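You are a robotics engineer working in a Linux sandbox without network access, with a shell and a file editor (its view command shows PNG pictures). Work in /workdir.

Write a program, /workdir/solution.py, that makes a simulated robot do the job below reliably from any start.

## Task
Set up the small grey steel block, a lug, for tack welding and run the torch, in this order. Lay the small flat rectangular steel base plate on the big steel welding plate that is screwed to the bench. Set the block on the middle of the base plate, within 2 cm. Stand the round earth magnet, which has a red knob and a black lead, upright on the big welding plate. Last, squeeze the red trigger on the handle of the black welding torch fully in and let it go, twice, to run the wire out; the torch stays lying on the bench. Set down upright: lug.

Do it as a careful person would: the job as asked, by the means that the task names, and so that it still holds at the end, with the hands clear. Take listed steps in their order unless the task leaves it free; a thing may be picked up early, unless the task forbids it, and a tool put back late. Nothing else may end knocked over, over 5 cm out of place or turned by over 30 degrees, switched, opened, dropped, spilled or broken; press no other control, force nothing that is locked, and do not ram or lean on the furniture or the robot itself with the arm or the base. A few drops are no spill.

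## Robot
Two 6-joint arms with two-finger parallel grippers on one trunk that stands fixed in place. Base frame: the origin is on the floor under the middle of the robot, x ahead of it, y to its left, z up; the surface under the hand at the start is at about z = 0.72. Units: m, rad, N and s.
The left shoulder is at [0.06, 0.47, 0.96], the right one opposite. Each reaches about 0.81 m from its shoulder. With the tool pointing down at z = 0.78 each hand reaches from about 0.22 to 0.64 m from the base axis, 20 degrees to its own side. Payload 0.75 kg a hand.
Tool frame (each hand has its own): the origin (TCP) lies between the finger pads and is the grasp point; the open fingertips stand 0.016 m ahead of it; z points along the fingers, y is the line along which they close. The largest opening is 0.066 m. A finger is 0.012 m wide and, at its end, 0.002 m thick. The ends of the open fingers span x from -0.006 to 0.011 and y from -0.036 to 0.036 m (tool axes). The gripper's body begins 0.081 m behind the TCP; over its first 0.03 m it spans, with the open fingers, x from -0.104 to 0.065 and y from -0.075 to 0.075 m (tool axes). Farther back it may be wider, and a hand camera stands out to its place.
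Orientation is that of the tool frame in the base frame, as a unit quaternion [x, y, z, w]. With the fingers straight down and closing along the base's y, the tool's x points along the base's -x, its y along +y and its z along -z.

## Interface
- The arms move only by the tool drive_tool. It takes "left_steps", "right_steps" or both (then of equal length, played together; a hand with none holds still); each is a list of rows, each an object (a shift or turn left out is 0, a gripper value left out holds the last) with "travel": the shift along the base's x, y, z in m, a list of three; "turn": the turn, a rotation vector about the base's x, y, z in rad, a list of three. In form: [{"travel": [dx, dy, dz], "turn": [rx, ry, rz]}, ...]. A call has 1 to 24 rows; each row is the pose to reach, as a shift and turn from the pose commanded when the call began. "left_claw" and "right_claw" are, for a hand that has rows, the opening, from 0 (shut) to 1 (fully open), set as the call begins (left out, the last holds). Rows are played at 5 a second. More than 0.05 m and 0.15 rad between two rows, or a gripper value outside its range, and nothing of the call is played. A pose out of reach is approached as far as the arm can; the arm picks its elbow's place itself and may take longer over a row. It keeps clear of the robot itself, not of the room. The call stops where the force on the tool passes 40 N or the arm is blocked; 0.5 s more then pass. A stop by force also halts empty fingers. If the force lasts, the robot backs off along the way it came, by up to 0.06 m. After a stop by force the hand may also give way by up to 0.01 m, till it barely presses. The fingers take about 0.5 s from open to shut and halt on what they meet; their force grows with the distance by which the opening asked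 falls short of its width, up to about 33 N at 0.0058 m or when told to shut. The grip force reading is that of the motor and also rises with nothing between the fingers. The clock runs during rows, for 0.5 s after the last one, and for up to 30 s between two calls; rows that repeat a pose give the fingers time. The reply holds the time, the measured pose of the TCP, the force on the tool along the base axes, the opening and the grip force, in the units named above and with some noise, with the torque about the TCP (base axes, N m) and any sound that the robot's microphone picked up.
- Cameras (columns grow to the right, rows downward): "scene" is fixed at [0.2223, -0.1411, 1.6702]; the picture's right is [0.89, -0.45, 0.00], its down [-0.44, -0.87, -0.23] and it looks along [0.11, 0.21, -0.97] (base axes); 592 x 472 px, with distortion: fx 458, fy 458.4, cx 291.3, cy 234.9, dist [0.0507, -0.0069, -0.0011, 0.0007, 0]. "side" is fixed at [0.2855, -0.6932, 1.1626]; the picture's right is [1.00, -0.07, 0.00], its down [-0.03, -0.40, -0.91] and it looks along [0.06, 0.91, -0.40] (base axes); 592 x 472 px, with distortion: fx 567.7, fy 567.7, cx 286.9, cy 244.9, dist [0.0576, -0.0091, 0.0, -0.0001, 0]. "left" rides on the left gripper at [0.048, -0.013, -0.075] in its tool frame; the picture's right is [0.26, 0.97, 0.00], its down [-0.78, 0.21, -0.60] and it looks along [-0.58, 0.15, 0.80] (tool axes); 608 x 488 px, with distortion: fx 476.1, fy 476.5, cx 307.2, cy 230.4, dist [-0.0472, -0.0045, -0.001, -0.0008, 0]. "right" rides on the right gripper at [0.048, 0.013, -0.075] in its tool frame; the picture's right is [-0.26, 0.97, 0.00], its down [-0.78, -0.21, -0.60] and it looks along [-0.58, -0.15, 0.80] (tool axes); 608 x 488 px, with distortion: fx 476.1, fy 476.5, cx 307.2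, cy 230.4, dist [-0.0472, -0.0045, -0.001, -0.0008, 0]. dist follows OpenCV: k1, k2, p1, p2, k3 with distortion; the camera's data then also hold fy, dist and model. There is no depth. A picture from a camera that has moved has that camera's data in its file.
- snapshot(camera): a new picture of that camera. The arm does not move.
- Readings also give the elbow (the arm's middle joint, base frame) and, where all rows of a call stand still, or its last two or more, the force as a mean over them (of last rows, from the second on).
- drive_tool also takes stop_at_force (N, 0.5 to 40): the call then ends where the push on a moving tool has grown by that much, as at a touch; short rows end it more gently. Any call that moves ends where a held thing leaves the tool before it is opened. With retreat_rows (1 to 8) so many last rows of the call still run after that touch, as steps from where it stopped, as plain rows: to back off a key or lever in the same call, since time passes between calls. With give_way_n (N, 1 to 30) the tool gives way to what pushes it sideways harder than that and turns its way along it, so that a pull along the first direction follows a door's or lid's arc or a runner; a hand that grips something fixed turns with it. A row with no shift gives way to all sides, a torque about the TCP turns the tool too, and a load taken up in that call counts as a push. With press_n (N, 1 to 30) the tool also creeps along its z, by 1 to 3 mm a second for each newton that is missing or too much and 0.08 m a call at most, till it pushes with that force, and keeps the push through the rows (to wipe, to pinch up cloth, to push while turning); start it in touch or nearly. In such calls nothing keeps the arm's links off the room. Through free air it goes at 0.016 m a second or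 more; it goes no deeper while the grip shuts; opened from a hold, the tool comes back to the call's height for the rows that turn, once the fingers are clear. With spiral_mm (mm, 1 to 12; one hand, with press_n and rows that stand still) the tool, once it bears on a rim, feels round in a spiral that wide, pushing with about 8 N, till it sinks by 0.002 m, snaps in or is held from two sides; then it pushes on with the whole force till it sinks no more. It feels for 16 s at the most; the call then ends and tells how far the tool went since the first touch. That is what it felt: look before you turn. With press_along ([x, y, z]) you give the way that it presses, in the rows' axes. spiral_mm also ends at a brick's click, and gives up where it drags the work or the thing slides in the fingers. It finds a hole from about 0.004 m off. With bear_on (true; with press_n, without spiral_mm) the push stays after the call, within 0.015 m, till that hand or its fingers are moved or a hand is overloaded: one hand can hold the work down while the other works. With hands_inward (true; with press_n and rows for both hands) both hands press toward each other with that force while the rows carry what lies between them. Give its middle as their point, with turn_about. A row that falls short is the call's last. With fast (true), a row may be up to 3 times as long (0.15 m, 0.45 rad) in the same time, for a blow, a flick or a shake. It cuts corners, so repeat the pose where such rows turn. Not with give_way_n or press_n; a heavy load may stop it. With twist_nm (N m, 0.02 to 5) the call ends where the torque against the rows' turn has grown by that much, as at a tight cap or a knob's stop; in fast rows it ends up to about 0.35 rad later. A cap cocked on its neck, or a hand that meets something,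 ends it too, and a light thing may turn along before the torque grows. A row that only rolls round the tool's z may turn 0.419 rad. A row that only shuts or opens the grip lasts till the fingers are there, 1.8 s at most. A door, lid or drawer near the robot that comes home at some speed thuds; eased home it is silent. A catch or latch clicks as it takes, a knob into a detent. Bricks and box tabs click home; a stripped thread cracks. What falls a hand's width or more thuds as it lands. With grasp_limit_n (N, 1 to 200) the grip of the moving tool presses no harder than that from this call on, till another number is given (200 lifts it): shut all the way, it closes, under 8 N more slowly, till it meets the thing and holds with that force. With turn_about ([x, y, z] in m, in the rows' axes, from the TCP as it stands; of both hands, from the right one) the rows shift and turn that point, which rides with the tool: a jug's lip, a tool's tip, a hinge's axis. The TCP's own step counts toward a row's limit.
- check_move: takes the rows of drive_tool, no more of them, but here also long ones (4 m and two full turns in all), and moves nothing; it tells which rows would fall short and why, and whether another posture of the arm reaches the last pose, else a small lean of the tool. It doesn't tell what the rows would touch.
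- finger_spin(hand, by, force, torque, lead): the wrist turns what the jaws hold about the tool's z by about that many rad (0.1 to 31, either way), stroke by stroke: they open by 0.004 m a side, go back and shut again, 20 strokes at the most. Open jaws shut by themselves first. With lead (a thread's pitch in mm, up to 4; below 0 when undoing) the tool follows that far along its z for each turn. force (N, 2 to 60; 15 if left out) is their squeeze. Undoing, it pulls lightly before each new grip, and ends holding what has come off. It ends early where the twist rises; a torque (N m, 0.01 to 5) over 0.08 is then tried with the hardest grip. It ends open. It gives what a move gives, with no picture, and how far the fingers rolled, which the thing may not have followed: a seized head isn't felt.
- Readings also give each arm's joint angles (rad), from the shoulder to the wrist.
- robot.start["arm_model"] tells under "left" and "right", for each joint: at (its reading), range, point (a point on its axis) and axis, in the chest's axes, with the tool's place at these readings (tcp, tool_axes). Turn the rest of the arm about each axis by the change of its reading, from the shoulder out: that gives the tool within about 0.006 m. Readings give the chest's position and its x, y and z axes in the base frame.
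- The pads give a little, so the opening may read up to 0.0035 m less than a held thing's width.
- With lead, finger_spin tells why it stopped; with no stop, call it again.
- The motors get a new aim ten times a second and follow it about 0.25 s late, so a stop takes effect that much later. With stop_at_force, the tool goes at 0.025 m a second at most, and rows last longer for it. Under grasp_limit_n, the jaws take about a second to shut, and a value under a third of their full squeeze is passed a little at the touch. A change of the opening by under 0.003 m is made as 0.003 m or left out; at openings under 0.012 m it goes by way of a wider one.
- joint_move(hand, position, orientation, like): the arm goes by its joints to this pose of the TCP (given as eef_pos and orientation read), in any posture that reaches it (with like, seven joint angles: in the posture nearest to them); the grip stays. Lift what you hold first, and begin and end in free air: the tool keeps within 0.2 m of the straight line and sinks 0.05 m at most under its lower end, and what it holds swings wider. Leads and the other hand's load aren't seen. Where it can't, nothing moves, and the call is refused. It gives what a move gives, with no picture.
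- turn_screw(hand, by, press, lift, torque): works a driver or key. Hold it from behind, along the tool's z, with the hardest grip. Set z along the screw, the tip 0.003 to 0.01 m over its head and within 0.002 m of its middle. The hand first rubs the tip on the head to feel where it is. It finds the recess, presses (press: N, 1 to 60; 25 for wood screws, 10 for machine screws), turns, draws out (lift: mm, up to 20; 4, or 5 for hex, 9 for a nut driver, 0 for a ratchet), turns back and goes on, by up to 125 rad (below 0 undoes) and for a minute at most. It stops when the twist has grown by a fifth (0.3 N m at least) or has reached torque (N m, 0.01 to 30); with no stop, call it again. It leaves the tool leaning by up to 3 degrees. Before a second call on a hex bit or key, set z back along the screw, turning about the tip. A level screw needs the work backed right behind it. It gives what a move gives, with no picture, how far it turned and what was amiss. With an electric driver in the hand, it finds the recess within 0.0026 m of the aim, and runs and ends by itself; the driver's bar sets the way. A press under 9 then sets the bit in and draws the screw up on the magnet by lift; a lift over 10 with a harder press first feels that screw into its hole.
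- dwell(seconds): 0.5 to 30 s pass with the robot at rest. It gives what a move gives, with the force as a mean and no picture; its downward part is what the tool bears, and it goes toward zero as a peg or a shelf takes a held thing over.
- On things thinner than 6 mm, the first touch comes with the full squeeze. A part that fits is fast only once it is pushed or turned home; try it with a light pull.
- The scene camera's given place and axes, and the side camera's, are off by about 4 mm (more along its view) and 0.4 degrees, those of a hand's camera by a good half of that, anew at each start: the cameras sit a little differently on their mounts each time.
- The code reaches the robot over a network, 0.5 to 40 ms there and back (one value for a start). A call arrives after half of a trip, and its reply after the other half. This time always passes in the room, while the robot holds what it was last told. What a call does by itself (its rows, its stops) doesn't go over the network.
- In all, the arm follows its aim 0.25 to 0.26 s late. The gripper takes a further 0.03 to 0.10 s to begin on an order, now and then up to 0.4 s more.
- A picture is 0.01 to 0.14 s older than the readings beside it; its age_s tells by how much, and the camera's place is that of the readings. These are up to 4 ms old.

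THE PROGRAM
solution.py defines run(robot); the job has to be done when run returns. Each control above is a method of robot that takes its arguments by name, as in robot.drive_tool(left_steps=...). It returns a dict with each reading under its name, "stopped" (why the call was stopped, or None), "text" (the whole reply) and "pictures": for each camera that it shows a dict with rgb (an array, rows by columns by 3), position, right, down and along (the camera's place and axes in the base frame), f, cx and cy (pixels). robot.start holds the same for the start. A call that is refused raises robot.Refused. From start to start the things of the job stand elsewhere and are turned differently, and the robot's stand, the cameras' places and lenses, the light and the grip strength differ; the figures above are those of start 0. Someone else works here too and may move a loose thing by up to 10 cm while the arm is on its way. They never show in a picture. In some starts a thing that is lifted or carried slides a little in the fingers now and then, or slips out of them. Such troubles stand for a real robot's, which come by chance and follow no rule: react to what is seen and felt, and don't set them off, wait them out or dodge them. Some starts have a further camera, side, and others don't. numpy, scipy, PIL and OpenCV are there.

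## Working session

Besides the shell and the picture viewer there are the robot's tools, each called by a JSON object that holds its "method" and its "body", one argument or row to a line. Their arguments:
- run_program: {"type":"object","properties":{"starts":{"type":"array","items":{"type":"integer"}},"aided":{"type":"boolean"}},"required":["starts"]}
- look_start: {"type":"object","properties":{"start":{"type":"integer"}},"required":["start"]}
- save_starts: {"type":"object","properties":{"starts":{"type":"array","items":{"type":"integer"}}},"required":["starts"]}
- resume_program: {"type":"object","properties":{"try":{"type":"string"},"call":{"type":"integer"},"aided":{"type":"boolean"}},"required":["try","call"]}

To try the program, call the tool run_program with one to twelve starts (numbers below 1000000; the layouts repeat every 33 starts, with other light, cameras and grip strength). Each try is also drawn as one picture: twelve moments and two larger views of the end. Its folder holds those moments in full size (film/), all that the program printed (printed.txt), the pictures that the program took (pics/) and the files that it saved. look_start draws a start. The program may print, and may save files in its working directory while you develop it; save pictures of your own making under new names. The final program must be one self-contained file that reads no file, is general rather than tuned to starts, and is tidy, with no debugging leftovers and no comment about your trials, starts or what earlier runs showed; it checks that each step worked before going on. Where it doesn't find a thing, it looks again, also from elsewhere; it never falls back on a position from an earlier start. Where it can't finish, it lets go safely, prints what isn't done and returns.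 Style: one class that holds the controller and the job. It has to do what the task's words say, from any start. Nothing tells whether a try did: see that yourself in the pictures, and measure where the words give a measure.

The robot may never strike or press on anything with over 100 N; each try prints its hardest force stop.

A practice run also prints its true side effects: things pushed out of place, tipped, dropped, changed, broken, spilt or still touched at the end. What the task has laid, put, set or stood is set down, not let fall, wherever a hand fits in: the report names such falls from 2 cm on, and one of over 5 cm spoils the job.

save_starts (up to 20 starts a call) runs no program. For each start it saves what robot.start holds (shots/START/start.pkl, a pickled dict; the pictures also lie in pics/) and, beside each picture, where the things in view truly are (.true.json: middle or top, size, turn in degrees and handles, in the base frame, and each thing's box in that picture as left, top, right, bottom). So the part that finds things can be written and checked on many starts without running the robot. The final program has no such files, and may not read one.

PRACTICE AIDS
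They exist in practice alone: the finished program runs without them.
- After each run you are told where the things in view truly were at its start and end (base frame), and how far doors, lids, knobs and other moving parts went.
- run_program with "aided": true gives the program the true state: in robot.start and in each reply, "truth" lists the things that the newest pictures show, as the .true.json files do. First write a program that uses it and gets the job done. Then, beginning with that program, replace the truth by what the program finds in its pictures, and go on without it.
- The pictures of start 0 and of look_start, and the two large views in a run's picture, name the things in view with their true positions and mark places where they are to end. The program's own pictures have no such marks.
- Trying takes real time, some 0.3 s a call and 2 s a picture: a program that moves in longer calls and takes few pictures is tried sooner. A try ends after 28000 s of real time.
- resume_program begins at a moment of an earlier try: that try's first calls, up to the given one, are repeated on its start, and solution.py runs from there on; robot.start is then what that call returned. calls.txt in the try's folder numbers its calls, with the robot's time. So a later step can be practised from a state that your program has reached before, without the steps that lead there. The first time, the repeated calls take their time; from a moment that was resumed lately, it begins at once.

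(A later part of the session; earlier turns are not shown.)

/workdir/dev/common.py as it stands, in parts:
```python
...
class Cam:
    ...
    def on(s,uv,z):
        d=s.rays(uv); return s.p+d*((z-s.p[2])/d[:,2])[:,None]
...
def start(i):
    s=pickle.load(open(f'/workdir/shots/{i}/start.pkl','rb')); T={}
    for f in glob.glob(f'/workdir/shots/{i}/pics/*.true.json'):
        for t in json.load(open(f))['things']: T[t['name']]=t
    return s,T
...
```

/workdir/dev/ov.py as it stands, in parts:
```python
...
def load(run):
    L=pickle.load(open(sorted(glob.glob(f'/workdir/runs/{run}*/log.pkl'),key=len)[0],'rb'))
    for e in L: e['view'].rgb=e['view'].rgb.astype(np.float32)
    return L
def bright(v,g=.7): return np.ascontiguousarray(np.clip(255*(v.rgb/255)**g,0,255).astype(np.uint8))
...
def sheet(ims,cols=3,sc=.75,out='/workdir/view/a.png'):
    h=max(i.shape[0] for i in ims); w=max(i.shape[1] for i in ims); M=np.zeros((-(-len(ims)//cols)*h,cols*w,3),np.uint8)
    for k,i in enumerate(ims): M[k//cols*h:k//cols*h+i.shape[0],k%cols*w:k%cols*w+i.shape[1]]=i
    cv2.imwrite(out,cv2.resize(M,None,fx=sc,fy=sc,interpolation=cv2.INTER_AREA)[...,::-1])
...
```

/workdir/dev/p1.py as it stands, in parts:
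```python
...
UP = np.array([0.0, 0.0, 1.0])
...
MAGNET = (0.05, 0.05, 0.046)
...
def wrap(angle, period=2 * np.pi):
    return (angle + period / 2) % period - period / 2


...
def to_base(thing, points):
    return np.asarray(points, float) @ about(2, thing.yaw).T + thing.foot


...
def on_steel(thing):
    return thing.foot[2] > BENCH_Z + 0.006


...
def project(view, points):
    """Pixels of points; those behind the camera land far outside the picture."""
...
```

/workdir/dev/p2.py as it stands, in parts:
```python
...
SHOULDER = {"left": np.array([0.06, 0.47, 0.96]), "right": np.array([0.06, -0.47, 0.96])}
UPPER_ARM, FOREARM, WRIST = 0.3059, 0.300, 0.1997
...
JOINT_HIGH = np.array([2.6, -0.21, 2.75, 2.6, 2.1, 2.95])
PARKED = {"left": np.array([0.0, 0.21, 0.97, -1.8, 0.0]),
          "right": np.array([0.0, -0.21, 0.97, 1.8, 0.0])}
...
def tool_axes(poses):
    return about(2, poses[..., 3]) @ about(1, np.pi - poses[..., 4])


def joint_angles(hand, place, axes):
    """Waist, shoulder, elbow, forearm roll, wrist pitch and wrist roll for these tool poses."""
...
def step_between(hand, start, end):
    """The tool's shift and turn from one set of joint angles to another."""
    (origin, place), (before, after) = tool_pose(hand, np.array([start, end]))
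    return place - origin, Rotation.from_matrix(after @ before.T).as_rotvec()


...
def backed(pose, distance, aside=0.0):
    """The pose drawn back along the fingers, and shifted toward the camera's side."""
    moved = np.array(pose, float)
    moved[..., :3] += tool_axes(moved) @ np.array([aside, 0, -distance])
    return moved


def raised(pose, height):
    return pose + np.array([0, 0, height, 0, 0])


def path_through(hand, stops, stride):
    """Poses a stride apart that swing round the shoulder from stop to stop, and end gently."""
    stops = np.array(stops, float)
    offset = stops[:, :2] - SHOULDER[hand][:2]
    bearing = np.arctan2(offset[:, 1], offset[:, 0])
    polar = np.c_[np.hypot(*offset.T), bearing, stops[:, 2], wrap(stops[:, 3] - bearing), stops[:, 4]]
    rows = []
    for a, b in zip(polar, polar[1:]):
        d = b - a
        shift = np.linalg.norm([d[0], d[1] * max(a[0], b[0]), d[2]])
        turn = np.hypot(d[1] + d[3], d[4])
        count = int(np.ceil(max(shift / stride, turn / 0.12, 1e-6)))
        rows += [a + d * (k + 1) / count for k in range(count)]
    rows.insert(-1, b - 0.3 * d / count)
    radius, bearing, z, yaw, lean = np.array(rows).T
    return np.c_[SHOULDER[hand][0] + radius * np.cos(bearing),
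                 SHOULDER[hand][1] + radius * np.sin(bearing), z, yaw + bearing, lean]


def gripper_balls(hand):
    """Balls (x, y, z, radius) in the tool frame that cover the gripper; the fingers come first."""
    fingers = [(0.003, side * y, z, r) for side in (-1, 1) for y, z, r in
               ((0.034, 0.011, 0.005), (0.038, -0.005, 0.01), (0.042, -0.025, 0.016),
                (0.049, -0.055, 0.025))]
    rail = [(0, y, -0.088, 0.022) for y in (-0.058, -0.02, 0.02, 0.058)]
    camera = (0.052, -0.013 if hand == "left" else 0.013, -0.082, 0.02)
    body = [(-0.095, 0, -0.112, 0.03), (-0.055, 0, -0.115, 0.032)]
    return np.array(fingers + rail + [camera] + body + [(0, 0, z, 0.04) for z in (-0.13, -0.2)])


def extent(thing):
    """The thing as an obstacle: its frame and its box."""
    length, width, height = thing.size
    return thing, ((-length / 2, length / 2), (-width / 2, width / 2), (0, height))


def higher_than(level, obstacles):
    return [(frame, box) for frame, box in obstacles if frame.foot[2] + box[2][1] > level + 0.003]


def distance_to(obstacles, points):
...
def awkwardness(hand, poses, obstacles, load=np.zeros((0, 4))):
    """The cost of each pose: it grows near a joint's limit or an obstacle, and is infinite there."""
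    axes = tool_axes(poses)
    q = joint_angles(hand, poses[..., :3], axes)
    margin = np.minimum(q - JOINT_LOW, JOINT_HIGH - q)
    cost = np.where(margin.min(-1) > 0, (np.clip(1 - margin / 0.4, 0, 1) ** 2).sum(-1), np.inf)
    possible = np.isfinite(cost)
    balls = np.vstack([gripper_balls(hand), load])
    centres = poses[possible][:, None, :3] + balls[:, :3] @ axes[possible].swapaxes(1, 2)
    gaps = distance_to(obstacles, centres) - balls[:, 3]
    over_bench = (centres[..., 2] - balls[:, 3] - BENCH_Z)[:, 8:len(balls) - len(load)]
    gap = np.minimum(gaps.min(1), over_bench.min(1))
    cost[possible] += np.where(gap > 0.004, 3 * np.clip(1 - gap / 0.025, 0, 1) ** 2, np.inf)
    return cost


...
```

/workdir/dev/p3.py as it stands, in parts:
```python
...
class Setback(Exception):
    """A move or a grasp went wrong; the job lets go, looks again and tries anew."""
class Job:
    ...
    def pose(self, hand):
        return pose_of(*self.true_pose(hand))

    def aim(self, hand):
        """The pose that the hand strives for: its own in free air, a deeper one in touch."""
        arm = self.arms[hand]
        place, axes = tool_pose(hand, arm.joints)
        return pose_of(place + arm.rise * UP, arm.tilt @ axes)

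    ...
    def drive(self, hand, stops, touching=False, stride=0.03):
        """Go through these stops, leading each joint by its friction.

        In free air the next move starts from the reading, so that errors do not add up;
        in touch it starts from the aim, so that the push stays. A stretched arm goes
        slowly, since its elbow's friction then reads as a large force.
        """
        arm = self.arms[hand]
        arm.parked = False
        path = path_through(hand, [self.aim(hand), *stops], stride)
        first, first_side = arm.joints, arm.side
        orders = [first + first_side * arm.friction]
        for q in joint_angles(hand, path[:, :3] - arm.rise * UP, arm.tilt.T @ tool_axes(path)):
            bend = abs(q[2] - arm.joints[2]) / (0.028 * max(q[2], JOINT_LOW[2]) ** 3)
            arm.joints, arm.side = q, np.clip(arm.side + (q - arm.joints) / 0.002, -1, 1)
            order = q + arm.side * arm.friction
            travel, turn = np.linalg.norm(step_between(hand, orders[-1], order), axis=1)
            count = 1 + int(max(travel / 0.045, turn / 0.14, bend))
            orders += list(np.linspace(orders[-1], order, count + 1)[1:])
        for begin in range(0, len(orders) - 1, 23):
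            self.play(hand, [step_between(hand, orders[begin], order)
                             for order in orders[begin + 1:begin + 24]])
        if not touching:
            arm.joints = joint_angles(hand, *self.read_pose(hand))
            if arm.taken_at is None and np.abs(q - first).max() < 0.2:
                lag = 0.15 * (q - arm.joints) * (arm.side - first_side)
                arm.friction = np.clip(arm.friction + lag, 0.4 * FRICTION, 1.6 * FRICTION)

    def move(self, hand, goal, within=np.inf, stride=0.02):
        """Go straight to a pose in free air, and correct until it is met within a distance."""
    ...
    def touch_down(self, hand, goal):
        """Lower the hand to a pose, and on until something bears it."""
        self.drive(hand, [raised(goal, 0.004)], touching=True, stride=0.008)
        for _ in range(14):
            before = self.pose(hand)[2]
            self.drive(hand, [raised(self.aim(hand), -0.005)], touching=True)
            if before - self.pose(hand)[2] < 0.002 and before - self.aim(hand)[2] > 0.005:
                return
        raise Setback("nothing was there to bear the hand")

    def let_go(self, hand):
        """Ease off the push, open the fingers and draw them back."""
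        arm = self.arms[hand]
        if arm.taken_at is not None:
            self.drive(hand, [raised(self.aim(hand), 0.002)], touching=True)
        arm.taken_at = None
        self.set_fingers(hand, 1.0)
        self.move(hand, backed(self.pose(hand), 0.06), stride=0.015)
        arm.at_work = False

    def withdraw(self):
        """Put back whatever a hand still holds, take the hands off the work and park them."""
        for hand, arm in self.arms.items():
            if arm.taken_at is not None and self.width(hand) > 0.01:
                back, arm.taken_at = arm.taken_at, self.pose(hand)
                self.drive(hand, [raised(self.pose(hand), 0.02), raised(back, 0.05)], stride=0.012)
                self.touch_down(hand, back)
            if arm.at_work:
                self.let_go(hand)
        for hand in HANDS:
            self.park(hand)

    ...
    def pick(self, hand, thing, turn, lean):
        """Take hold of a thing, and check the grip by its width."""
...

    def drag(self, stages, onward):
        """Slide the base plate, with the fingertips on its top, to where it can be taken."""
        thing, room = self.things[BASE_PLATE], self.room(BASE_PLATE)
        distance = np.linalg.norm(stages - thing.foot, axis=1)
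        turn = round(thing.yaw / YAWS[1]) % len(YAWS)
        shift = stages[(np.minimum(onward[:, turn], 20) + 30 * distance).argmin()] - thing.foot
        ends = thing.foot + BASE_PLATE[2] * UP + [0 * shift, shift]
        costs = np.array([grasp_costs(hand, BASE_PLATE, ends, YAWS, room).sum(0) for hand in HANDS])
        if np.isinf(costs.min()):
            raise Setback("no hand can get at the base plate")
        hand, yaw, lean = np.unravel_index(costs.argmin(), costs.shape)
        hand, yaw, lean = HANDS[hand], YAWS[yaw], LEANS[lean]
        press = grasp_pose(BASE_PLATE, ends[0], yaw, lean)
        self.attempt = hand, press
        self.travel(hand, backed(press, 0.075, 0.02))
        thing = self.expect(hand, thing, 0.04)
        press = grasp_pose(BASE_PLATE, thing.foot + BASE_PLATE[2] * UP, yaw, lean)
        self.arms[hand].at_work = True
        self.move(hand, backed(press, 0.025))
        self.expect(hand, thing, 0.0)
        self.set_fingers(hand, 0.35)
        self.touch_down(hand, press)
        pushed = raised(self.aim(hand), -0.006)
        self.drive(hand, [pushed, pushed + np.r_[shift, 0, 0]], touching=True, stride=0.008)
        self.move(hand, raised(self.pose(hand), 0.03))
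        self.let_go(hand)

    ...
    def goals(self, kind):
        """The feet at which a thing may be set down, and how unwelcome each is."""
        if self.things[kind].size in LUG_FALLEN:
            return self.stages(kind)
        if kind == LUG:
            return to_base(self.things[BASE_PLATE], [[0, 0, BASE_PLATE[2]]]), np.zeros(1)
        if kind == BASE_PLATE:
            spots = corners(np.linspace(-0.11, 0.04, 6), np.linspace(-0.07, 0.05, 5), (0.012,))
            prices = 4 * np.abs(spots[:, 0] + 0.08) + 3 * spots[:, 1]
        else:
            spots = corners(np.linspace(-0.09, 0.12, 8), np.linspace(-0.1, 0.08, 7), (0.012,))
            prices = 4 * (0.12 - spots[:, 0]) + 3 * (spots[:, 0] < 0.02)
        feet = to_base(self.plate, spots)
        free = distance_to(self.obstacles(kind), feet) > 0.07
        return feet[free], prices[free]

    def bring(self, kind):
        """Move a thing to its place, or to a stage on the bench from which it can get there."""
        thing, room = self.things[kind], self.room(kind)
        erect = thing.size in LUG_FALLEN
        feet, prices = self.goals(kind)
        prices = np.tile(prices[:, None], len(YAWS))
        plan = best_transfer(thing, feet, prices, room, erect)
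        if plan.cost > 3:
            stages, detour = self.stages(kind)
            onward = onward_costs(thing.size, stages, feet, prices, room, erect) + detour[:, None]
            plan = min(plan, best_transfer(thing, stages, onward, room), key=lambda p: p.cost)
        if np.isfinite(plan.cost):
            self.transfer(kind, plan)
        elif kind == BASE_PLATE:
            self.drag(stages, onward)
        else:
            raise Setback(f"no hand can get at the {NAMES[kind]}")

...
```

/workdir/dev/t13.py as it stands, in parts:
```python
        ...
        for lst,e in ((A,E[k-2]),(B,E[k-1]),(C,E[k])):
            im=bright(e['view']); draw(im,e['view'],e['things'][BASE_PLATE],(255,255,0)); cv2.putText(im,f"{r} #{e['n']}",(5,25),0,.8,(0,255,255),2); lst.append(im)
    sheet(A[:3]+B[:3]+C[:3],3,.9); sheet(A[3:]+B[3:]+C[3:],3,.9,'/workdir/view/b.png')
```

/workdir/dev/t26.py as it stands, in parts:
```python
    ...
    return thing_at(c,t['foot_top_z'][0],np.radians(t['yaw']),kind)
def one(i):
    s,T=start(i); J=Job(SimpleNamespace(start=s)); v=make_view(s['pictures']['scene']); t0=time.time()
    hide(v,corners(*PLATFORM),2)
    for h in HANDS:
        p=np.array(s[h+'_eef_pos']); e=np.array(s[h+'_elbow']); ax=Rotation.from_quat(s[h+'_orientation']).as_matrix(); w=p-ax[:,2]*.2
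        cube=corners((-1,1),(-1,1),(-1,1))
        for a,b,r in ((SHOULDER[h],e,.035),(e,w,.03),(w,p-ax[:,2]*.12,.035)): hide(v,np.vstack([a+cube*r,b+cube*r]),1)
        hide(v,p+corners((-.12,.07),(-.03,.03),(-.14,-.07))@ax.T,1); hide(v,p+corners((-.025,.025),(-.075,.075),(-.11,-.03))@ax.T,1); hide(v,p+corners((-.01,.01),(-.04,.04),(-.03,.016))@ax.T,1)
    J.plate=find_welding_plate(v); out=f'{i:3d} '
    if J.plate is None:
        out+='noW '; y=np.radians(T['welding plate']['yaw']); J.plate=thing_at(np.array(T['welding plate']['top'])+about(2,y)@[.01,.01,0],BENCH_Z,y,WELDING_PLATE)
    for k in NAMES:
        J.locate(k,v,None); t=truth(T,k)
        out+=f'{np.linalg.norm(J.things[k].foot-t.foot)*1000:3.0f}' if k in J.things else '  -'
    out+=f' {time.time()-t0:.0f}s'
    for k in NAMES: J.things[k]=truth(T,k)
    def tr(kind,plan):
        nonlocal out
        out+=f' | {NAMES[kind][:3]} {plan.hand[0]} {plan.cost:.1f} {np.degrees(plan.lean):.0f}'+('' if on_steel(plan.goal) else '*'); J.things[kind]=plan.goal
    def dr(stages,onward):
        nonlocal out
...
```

```bash
cd /workdir/runs; grep -A13 -m1 "PLAN earth" 011_start16/trace.txt | cut -c1-170; echo; grep -A12 -m1 "PLAN earth" 011_start2/trace.txt | cut -c1-170;  echo; awk '/PLAN earth/{n++} n==2' 011_start21/trace.txt | sed -n '1p;8,12p' | cut -c1-170;  awk '/PLAN earth/{n++} n==3' 011_start21/trace.txt | sed -n '1p;8,13p' | cut -c1-170; grep -h -B3 -A3 "does not see" 011_start13/trace.txt | cut -c1-170; sed -n '66,68p' 011_start16/calls.txt | cut -c1-400
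```

```text
PLAN earth magnet right cost 7.3 turn 10 lean 40 goal (370.0,-20.0,720) 0.0
  #53 t128.0 l to (0.0,210.0,970.0) -103.1 0.0 err [5.9 1.9 6.5] [0.1 0. ] F[ -1. -13.   0.] w66.1 [15.1  8.1]
  #55 t135.6 r to (553.1,-158.6,812.2) 10.0 40.0 err [ -4.9  -2.3 -11.6] [ 0.  -0.7] F[-10.  -8.   6.] w66.1 [16.   6.5]
  #56 sight (0.05, 0.05, 0.046) (626.6,-145.6,720) 0.0 -> (619.5,-119.1,720) 0.0  share 0.86 tilt [ 1.3 -0.4  0. ] rise -2.4 mount 0.84
  #57 t138.1 r to (588.9,-124.5,799.2) 10.0 40.0 err [-0.9 -0.8 -1.8] [ 0.2 -0.2] F[-14. -11.   5.] w66.1 [16.   6.5]
  #58 sight (0.05, 0.05, 0.046) (619.5,-119.1,720) 0.0 -> (623.2,-125.4,720) -0.0  share 0.88 tilt [ 1.9 -0.4 -0. ] rise -4.1 mount 0.84
  #59 t139.5 r to (600.3,-129.5,790.0) 10.0 40.0 err [-0.8  0.5 -0.2] [-0. -0.] F[-13. -11.   5.] w66.1 [16.   6.5]
  #60 t142.2 r to (622.5,-125.6,763.2) 10.0 40.0 err [0.5 1.7 4.9] [0.  0.5] F[-20. -14.  11.] w66.1 [16.   6.5]
  #61 t143.4 r to (622.5,-125.6,763.2) 10.0 40.0 err [1.2 0.7 3.5] [0.2 0.5] F[-12.  -7.  12.] w66.1 [16.   6.5]
  #62 t144.5 r to (622.5,-125.6,763.2) 10.0 40.0 err [ 2.2 -1.1  2.1] [0.  0.2] F[-1. -0. 10.] w66.1 [16.   6.6]
  #63 fingers 0.0 w 31.2 grip 20.2 at (626.4,-129.0,764.5) 10.1 40.2 None
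  #64 t147.9 r to (626.4,-129.0,809.5) 10.1 40.2 err [-11.3  -3.1 -34.4] [-0.5 -3.3] F[  9.   8. -13.] w31.2 [16.   6.6]
  #65 t149.6 r to (626.4,-129.0,809.5) 10.1 40.2 err [-0.2  4.3 -9.2] [-0.2 -0.8] F[ 16.  17. -17.] w31.5 [16.   6.6]
  #66 t150.6 r to (626.4,-129.0,809.5) 10.1 40.2 err [ -3.9   1.1 -16.7] [-0.1 -1.2] F[-3. -2. -0.] w31.5 [16.   6.6]

PLAN earth magnet right cost 8.3 turn 10 lean 40 goal (370.0,-20.0,720) 0.0
  #115 t242.0 l to (0.0,210.0,970.0) -103.1 0.0 err [ 7.7  0.2 14.4] [0.1 2. ] F[ -1. -14.   1.] w65.5 [25.6  4.6]
  #117 t249.9 r to (553.5,-107.6,812.2) 10.0 40.0 err [-5.9 -1.  -9.5] [ 0.2 -0.5] F[-12. -11.   5.] w66.0 [16.   6.5]
  #118 sight (0.05, 0.05, 0.046) (626.9,-94.6,720) 0.0 -> (648.8,-108.2,720) -0.0  share 0.88 tilt [ 0.7 -1.6  0. ] rise 1.2 mount 0.70
  #119 t253.9 r to (618.3,-113.6,799.2) 10.0 40.0 err [ 1.1 -0.5 -3.4] [ 0.3 -0.4] F[-19. -14.   4.] w66.0 [16.   6.5]
  #120 sight (0.05, 0.05, 0.046) (648.8,-108.2,720) -0.0 -> (645.0,-103.5,720) 0.0  share 0.84 tilt [ 1.9 -2.9 -0. ] rise 4.8 mount 0.70
  #121 t256.4 r to (622.0,-107.6,790.0) 10.0 40.0 err [ 1.1 -1.3 -0.4] [-0.2  0.2] F[-18. -16.   5.] w66.0 [16.   6.5]
  #123 t263.8 r to (644.2,-103.7,763.2) 10.0 40.0 err [-0.7 -0.  -0.6] [0.2 0.2] F[-22. -17.   6.] w66.0 [16.   6.5]
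  #124 fingers 0.0 w 30.6 grip 26.1 at (644.4,-104.1,762.9) 9.8 39.9 None
  #125 t267.3 r to (644.4,-104.1,792.9) 9.8 39.9 err [ -5.   -3.4 -26.9] [-0.  -2.4] F[  4.   4. -14.] w30.6 [16.   6.5]
  #126 t268.4 r to (644.4,-104.1,792.9) 9.8 39.9 err [ -6.2  -4.5 -27.4] [-0.6 -2.9] F[-22. -15.   3.] w30.6 [16.   6.5]
Setback: the right hand stopped in row 3 (right hand): the force on the tool passed its limit at 40 N (the readings are from after the stop); the commanded pose is now th
  #127 t270.7 r to (644.4,-104.1,812.9) 9.8 39.9 err [ -8.3  -6.6 -46. ] [ 0.  -3.5] F[ 9.  7. -2.] w30.6 [16.   6.5]

PLAN earth magnet left cost 1.0 turn 120 lean -30 goal (486.2,162.6,732) -20.0
  #89 fingers 0.0 w 31.2 grip 28.8 at (542.1,53.2,758.9) 120.2 -30.0 None
  #90 t187.1 l to (542.1,53.2,788.9) 120.2 -30.0 err [ -3.4   2.4 -17.8] [-0.1  1.8] F[ -1.   0. -13.] w31.2 [16.7  5.8]
  #91 t188.4 l to (542.1,53.2,788.9) 120.2 -30.0 err [ 1.  -0.9 -0.2] [-0.2 -0.2] F[ 21. -16. -12.] w31.2 [16.7  5.8]
  #92 t191.8 l to (485.1,169.0,801.2) 100.0 -30.0 err [ 27.9 -45.5  12.3] [ 7.4 -2. ] F[-2.  0. -0.] w0.0 [16.7  5.8]
Setback: the left hand stopped in row 12 (left hand): the held thing left the tool; the commanded pose is now the measured one.
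PLAN earth magnet left cost 0.3 turn 320 lean 20 goal (546.2,162.6,732) 0.0
  #109 fingers 0.0 w 31.2 grip 28.8 at (527.2,101.5,774.5) -39.8 20.0 None
  #110 t228.8 l to (527.2,101.5,804.5) -39.8 20.0 err [ -3.6   3.1 -28. ] [-0.2 -1.9] F[  9.  -6. -26.] w31.2 [16.7  6.8]
  #111 t229.9 l to (527.2,101.5,804.5) -39.8 20.0 err [ -4.5   3.6 -27.5] [-0.2 -2.3] F[ 1. -0.  1.] w31.2 [16.7  6.8]
Setback: the left hand stopped in row 3 (left hand): the force on the tool passed its limit at 40 N (the readings are from after the stop); the commanded pose is now the 
  #112 t231.7 l to (527.2,101.5,824.5) -39.8 20.0 err [ -6.7   5.1 -45.9] [-0.3 -3.5] F[ 0. -0. -2.] w31.2 [16.7  6.8]
Setback: the left hand stopped in row 7 (left hand): the force on the tool passed its limit at 40 N (the readings are from after the stop); the commanded pose is now the 
  #26 sight (0.1, 0.06, 0.008) (281.5,27.8,720) 165.0 -> (277.2,6.9,720) 162.1  share 0.97 tilt [0.6 0.1 0. ] rise -0.5 mount 0.95
  #27 t69.4 l to (281.0,5.7,764.0) 342.1 0.0 err [-0.4  1.3 -1.3] [ 0.  -0.1] F[-7. 15.  4.] w66.1 [16.   7.9]
  #28 sight (0.1, 0.06, 0.008) (277.2,6.9,720) 162.1 -> None share 0.18 tilt [0.6 0.1 0. ] rise -0.5 mount 1.00
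Setback: the hand does not see the thing as it was.
  #29 fingers 1.0 w 66.1 grip 0.0 at (280.9,6.9,762.6) -17.8 -0.0 None
  #30 t72.6 l to (280.9,6.9,822.6) -17.8 -0.0 err [ 1.   0.1 -4.7] [-0.  -0.3] F[-1.  1. -8.] w66.1 [20.3  7.9]
  #31 t78.1 l to (0.0,210.0,970.0) -103.1 0.0 err [ 1.8 -1.5 12.3] [0.1 0.7] F[ -0. -12.   1.] w66.1 [20.3  7.9]
66 150.6 s drive_tool
67 152.2 s drive_tool
68 153.9 s drive_tool
```

```bash
cd /workdir/dev; cat > t30.py <<'E'
from ov import *
ims=[]
for r in ('011_start16','011_start2','011_start21'):
    L=load(r); E=[e for e in L if e['cam']=='scene']
    for e in ([E[0],E[3]] if r!='011_start21' else [E[0],E[4]]):
        v=e['view']; W=E[1]['plate']; c=project(v,to_base(W,[[.26,0,0]]))[0].astype(int); im=np.pad(bright(v),((150,150),(150,150),(0,0)))[c[1]+30:c[1]+270,c[0]+30:c[0]+270]
        im=cv2.resize(im,None,fx=2,fy=2,interpolation=cv2.INTER_CUBIC); cv2.putText(im,f"{r} #{e['n']}",(5,25),0,.8,(0,255,255),2); ims.append(im)
sheet(ims[::2]+ims[1::2],3,.85)
E
python t30.py
```

```text
(no output)
```

View /workdir/view/a.png

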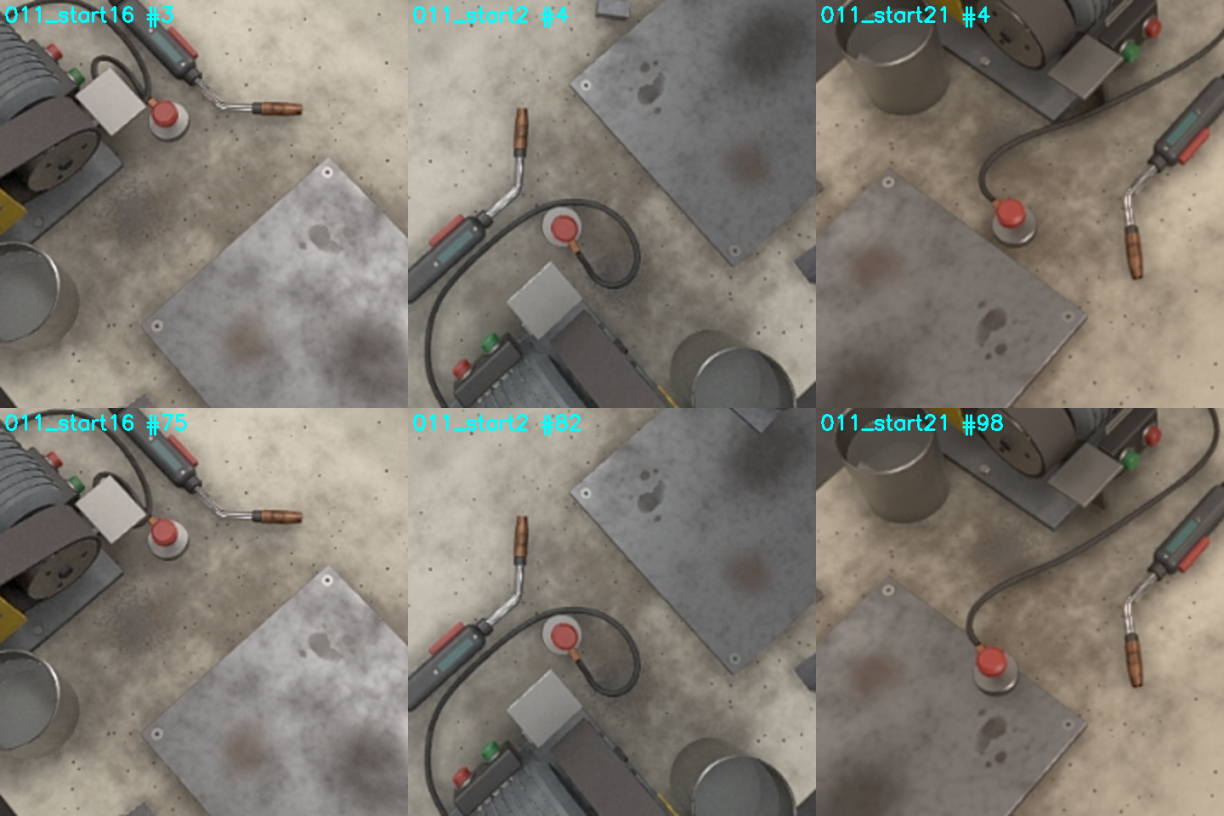

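```bash
cd /workdir/dev; cat > ed.py <<'E'
class Ed:
    def __init__(s,f): s.f=f; s.s=open(f).read()
    def rep(s,a,b):
        assert s.s.count(a)==1,(s.s.count(a),a); s.s=s.s.replace(a,b); s.save()
    def span(s,a,b,new):
        i=s.s.index(a); j=s.s.index(b,i); s.s=s.s[:i]+new+s.s[j:]; s.save()
    def save(s): open(s.f,'w').write(s.s)
E
python - <<'E'
from ed import Ed
p=Ed('p2.py')
p.span('def path_through','def gripper_balls','''def path_through(hand, stops, stride):
    """Poses a stride apart from stop to stop, ending gently.

    The wrist swings round the shoulder, so the arm is nowhere more stretched than at a stop.
    """
    stops = np.array(stops, float)
    offset = backed(stops, WRIST)[:, :2] - SHOULDER[hand][:2]
    bearing = np.arctan2(offset[:, 1], offset[:, 0])
    polar = np.c_[np.hypot(*offset.T), bearing, stops[:, 2], wrap(stops[:, 3] - bearing), stops[:, 4]]
    rows = []
    for a, b in zip(polar, polar[1:]):
        d = b - a
        shift = np.linalg.norm([d[0], d[1] * max(a[0], b[0]), d[2]])
        turn = np.hypot(d[1] + d[3], d[4])
        count = int(np.ceil(max(shift / stride, turn / 0.12, 1e-6)))
        rows += [a + d * (k + 1) / count for k in range(count)]
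    rows.insert(-1, b - 0.3 * d / count)
    radius, bearing, z, yaw, lean = np.array(rows).T
    path = np.c_[radius * np.cos(bearing), radius * np.sin(bearing), z, yaw + bearing, lean]
    path[:, :2] += SHOULDER[hand][:2] + WRIST * tool_axes(path)[:, :2, 2]
    return path


def in_turns(start, end):
    """Steps between two sets of joint angles, each with the joint that is to rest, if any.

    In a stretched arm the friction of shoulder and elbow together reads as a force that would
    stop it. So they move in turns, with the shoulder always on the raised side of the way.
    """
    if min(start[ELBOW], end[ELBOW]) > STRETCHED:
        return [(end, None)]
    way = np.linspace(start, end, 2 + int(abs(end - start)[ELBOW] / 0.05))
    rising, steps = end[LIFT] < start[LIFT], []
    for a, b in zip(way, way[1:]):
        middle = np.array(a if rising else b)
        middle[LIFT] = min(a[LIFT], b[LIFT])
        steps += zip((middle, b), (ELBOW, LIFT) if rising else (LIFT, ELBOW))
    return steps


''')
p.rep('''PARKED = {''','''LIFT, ELBOW = 1, 2   # the joints that raise the upper arm and bend the elbow
STRETCHED = 1.15     # an elbow that is bent less than this
PARKED = {''')
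p.rep('''    possible = np.isfinite(cost)
    balls =''','''    cost += 8 * np.maximum(STRETCHED + 0.1 - q[..., ELBOW], 0) ** 2
    possible = np.isfinite(cost)
    balls =''')
p=Ed('p3.py')
p.span('        In free air the next move starts','        for begin in range','''        In free air the next move starts from the reading, so that errors do not add up;
        in touch it starts from the aim, so that the push stays.
        """
        arm = self.arms[hand]
        arm.parked = False
        path = path_through(hand, [self.aim(hand), *stops], stride)
        first, first_side = arm.joints, arm.side
        orders = [first + first_side * arm.friction]
        for target in joint_angles(hand, path[:, :3] - arm.rise * UP, arm.tilt.T @ tool_axes(path)):
            for q, resting in in_turns(arm.joints, target):
                bend = abs(q - arm.joints)[ELBOW] / (0.03 * max(q[ELBOW], 0.6) ** 2)
                arm.joints, arm.side = q, np.clip(arm.side + (q - arm.joints) / 0.002, -1, 1)
                if resting:
                    arm.side[resting] = 0
                order = q + arm.side * arm.friction
                travel, turn = np.linalg.norm(step_between(hand, orders[-1], order), axis=1)
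                count = 1 + int(max(travel / 0.045, turn / 0.14, bend))
                orders += list(np.linspace(orders[-1], order, count + 1)[1:]) + [order] * bool(resting)
''')
p.span('        """Lower the hand to a pose, and on until','    def let_go','''        """Lower the hand to a pose, and on until something bears it or a magnet snaps on."""
        try:
            self.drive(hand, [raised(goal, 0.004)], touching=True, stride=0.008)
            for _ in range(14):
                before = self.pose(hand)[2]
                self.drive(hand, [raised(self.aim(hand), -0.005)], touching=True)
                if before - self.pose(hand)[2] < 0.002 and before - self.aim(hand)[2] > 0.005:
                    return
        except Setback:
            if self.pose(hand)[2] < goal[2] + 0.01:
                return
            raise
        raise Setback("nothing was there to bear the hand")

''')
p.rep('''                self.drive(hand, [raised(self.pose(hand), 0.02), raised(back, 0.05)], stride=0.012)
''','''                self.move(hand, raised(self.pose(hand), 0.025), 0.008, stride=0.01)
                self.move(hand, raised(back, 0.035))
''')
p.rep('''    def drag(self, stages''','''    def slide_magnet(self, plan):
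        """Slide the magnet along the welding plate, to which it clings too hard to be lifted."""
        thing, hand = self.things[MAGNET], plan.hand
        self.pick(hand, thing, plan.turn, plan.lean)
        self.arms[hand].taken_at = None
        shift = np.r_[plan.goal.foot - thing.foot, wrap(plan.goal.yaw - thing.yaw), 0]
        self.move(hand, self.pose(hand) + shift, 0.02, stride=0.006)
        self.drive(hand, [self.pose(hand) - 0.02 * shift / np.linalg.norm(shift[:2])], stride=0.006)
        self.let_go(hand)

    def drag(self, stages''')
p.rep('''        feet = to_base(self.plate, spots)
''','''        feet = to_base(self.plate, spots)
        if on_steel(self.things[kind]):
            prices = 20 * np.linalg.norm(feet - self.things[kind].foot, axis=1)
''')
p.rep('''        if plan.cost > 3:
''','''        if kind == MAGNET and on_steel(thing) and np.isfinite(plan.cost):
            self.slide_magnet(plan)
            return
        if plan.cost > 3:
''')
E
cat p1.py p1b.py p2.py p3.py dbg0.py > ../solution.py; sed -i 's/^    J.plate=find_welding_plate(v); out/    J.plate=None; out/; s/out+=.noW .; y=/y=/; s/        J.locate(k,v,None); t=truth(T,k)/        continue/' t26.py
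sed -i "s/{np.degrees(plan.lean):.0f}'+(/{np.degrees(plan.lean):.0f} e{el(plan.hand,J.things[kind],plan):.2f},{el(plan.hand,plan.goal,plan):.2f}'+(/" t26.py
sed -i "s/^def one(i):/def el(h,t,plan):\n    p=grasp_pose(t.size,t.foot,t.yaw+plan.turn,plan.lean); return joint_angles(h,p[:3],tool_axes(p))[2]\ndef one(i):/" t26.py; python t26.py | sed 's/| trig.*//; s/ 0s//' | cut -c1-150; cd /workdir/dev; python ov.py 011_start13 26 28 6 8
```

```text
  0  | bas l -0.2 0 e1.24,1.41 | lug l 0.1 0 e2.01,1.40 | ear r 8.1 50 e1.02,0.79 
  1  | bas l -0.2 0 e1.23,1.40 | lug l 0.1 -10 e2.01,1.24 | ear l 3.9 50 e0.95,1.56 
  2  | bas l 0.8 -10 e1.30,1.14 | lug l 1.7 -10 e1.03,1.12 | ear r 10.6 50 e0.84,1.40* | ear l 0.6 20 e1.22,1.19 
  3  | bas r 4.6 -20 e1.55,1.18* | bas l -0.2 0 e1.27,1.49 | lug l 1.7 0 e1.78,1.48 | ear l 2.7 50 e1.03,1.50 
  4  | bas r 2.3 0 e1.20,1.17* | bas l 0.6 -10 e1.15,1.22 | lug l 1.8 20 e1.96,1.20 | ear r 6.7 50 e0.95,0.83 
  5  | bas l -0.2 0 e1.27,1.49 | lug l 0.2 -10 e2.19,1.31 | ear l 2.1 40 e1.00,1.28 
  6  | bas l -0.1 0 e1.18,1.41 | lug l 0.2 -10 e1.94,1.21 | ear l 5.9 50 e0.75,1.56 
  7  | bas l 0.1 0 e1.28,1.31 | lug l 0.1 0 e1.97,1.31 | ear r 3.7 50 e1.23,1.03 
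  8  | bas r 2.5 -10 e1.75,1.20* | bas l 0.1 0 e1.11,1.30 | lug l 0.1 0 e1.96,1.31 | ear r 4.3 50 e1.16,1.03 
  9  | bas l 0.3 0 e1.18,1.10 | lug l 0.2 10 e1.59,1.29 | ear r 5.8 50 e1.06,0.83 
 10  | bas l 1.9 10 e0.90,1.57 | lug l 0.0 0 e1.89,1.40 | ear l 5.1 50 e0.81,1.52 
 11  | drag | bas l 0.5 -10 e1.17,1.22 | lug l 0.1 -10 e1.55,1.25 | ear r 6.7 50 e0.95,0.83 
 12  | bas r 2.4 -10 e1.56,0.95 | lug r 0.6 -20 e1.24,1.17 | ear r 0.5 -20 e1.71,1.16 
 13  | bas r 2.3 0 e1.64,1.20* | bas l 0.4 10 e1.17,1.56 | lug l 0.0 0 e1.89,1.42 | ear l 3.5 50 e0.94,1.56 
 14  | bas l 2.3 -10 e0.88,1.20 | lug l 0.0 0 e1.65,1.22 | ear r 10.4 50 e0.91,1.40* | ear l 0.3 -20 e1.27,1.22 
 15  | bas l 2.5 -10 e1.96,1.50 | lug l 0.2 10 e2.01,1.45 | ear l 6.1 50 e0.74,1.50 
 16  | bas l 0.7 -10 e1.53,1.14 | lug l 0.5 10 e1.71,1.12 | ear r 8.0 40 e0.99,1.23* | ear l 0.6 20 e1.22,1.19 
 17  | bas r 6.0 -20 e1.33,1.18* | bas l -0.2 0 e1.27,1.41 | lug l 0.1 0 e1.95,1.42 | ear r 5.8 50 e1.42,0.79 
 18  | bas r 2.6 0 e1.59,1.17* | bas l 0.6 -10 e1.15,1.22 | lug l 0.6 -10 e1.09,1.22 | ear r 6.0 50 e1.02,0.83 
 19  | bas l 1.0 -10 e1.07,1.22 | lug l 0.6 0 e1.50,1.30 | ear r 3.2 40 e1.11,0.94 
 20  | bas l 0.7 10 e1.25,1.12 | lug l 0.7 -10 e2.08,1.12 | ear r 10.1 50 e0.92,1.40* | ear l 0.6 20 e1.22,1.19 
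 21  | bas l 0.8 -10 e1.79,1.32 | lug l 0.1 0 e1.97,1.50 | ear l 2.2 40 e1.02,1.28 
 22  | drag | bas l -0.2 0 e1.27,1.31 | lug l 0.6 0 e1.82,1.30 | ear r 4.6 50 e1.11,1.03 
 23  | bas r 2.3 0 e1.49,1.20* | bas l 0.4 10 e1.17,1.23 | lug l 1.5 -30 e1.79,1.28 | ear r 5.7 50 e1.12,0.83 
 24  | bas l -0.2 0 e1.31,1.43 | lug l 0.8 0 e1.79,1.43 | ear l 5.7 50 e0.77,1.56 
 25  | bas l 2.3 -20 e1.07,1.36 | lug l 0.7 -10 e1.29,1.19 | ear r 7.0 50 e0.91,0.83 
 26  | bas r 4.4 -10 e1.73,1.20* | bas l 0.4 0 e1.11,1.11 | lug l 0.4 0 e2.02,1.10 | ear r 6.4 50 e1.02,0.83 
 27  | bas l 2.4 -20 e1.30,1.21 | lug l 0.8 -20 e2.07,1.21 | ear r 6.0 50 e1.03,0.83 
 28  | bas r 1.4 10 e1.64,1.06 | lug r 5.1 40 e0.83,1.37 | ear r 0.2 -10 e1.80,1.19 
 29  | drag | bas l -0.1 0 e1.41,1.23 | lug l 0.5 -10 e1.89,1.21 | ear l 4.6 50 e0.85,1.41 
 30  | drag | bas l 0.3 0 e1.41,1.11 | lug l 0.3 -10 e1.23,1.32 | ear r 6.4 50 e0.99,0.83 
 31  | bas l 0.2 0 e1.13,1.15 | lug l 0.1 0 e1.74,1.18 | ear r 7.5 40 e0.96,1.23* | ear l 0.4 20 e1.22,1.14 
 32  | bas l 1.0 0 e0.99,1.14 | lug l 0.6 0 e1.50,1.14 | ear r 5.9 50 e1.04,0.83 
```

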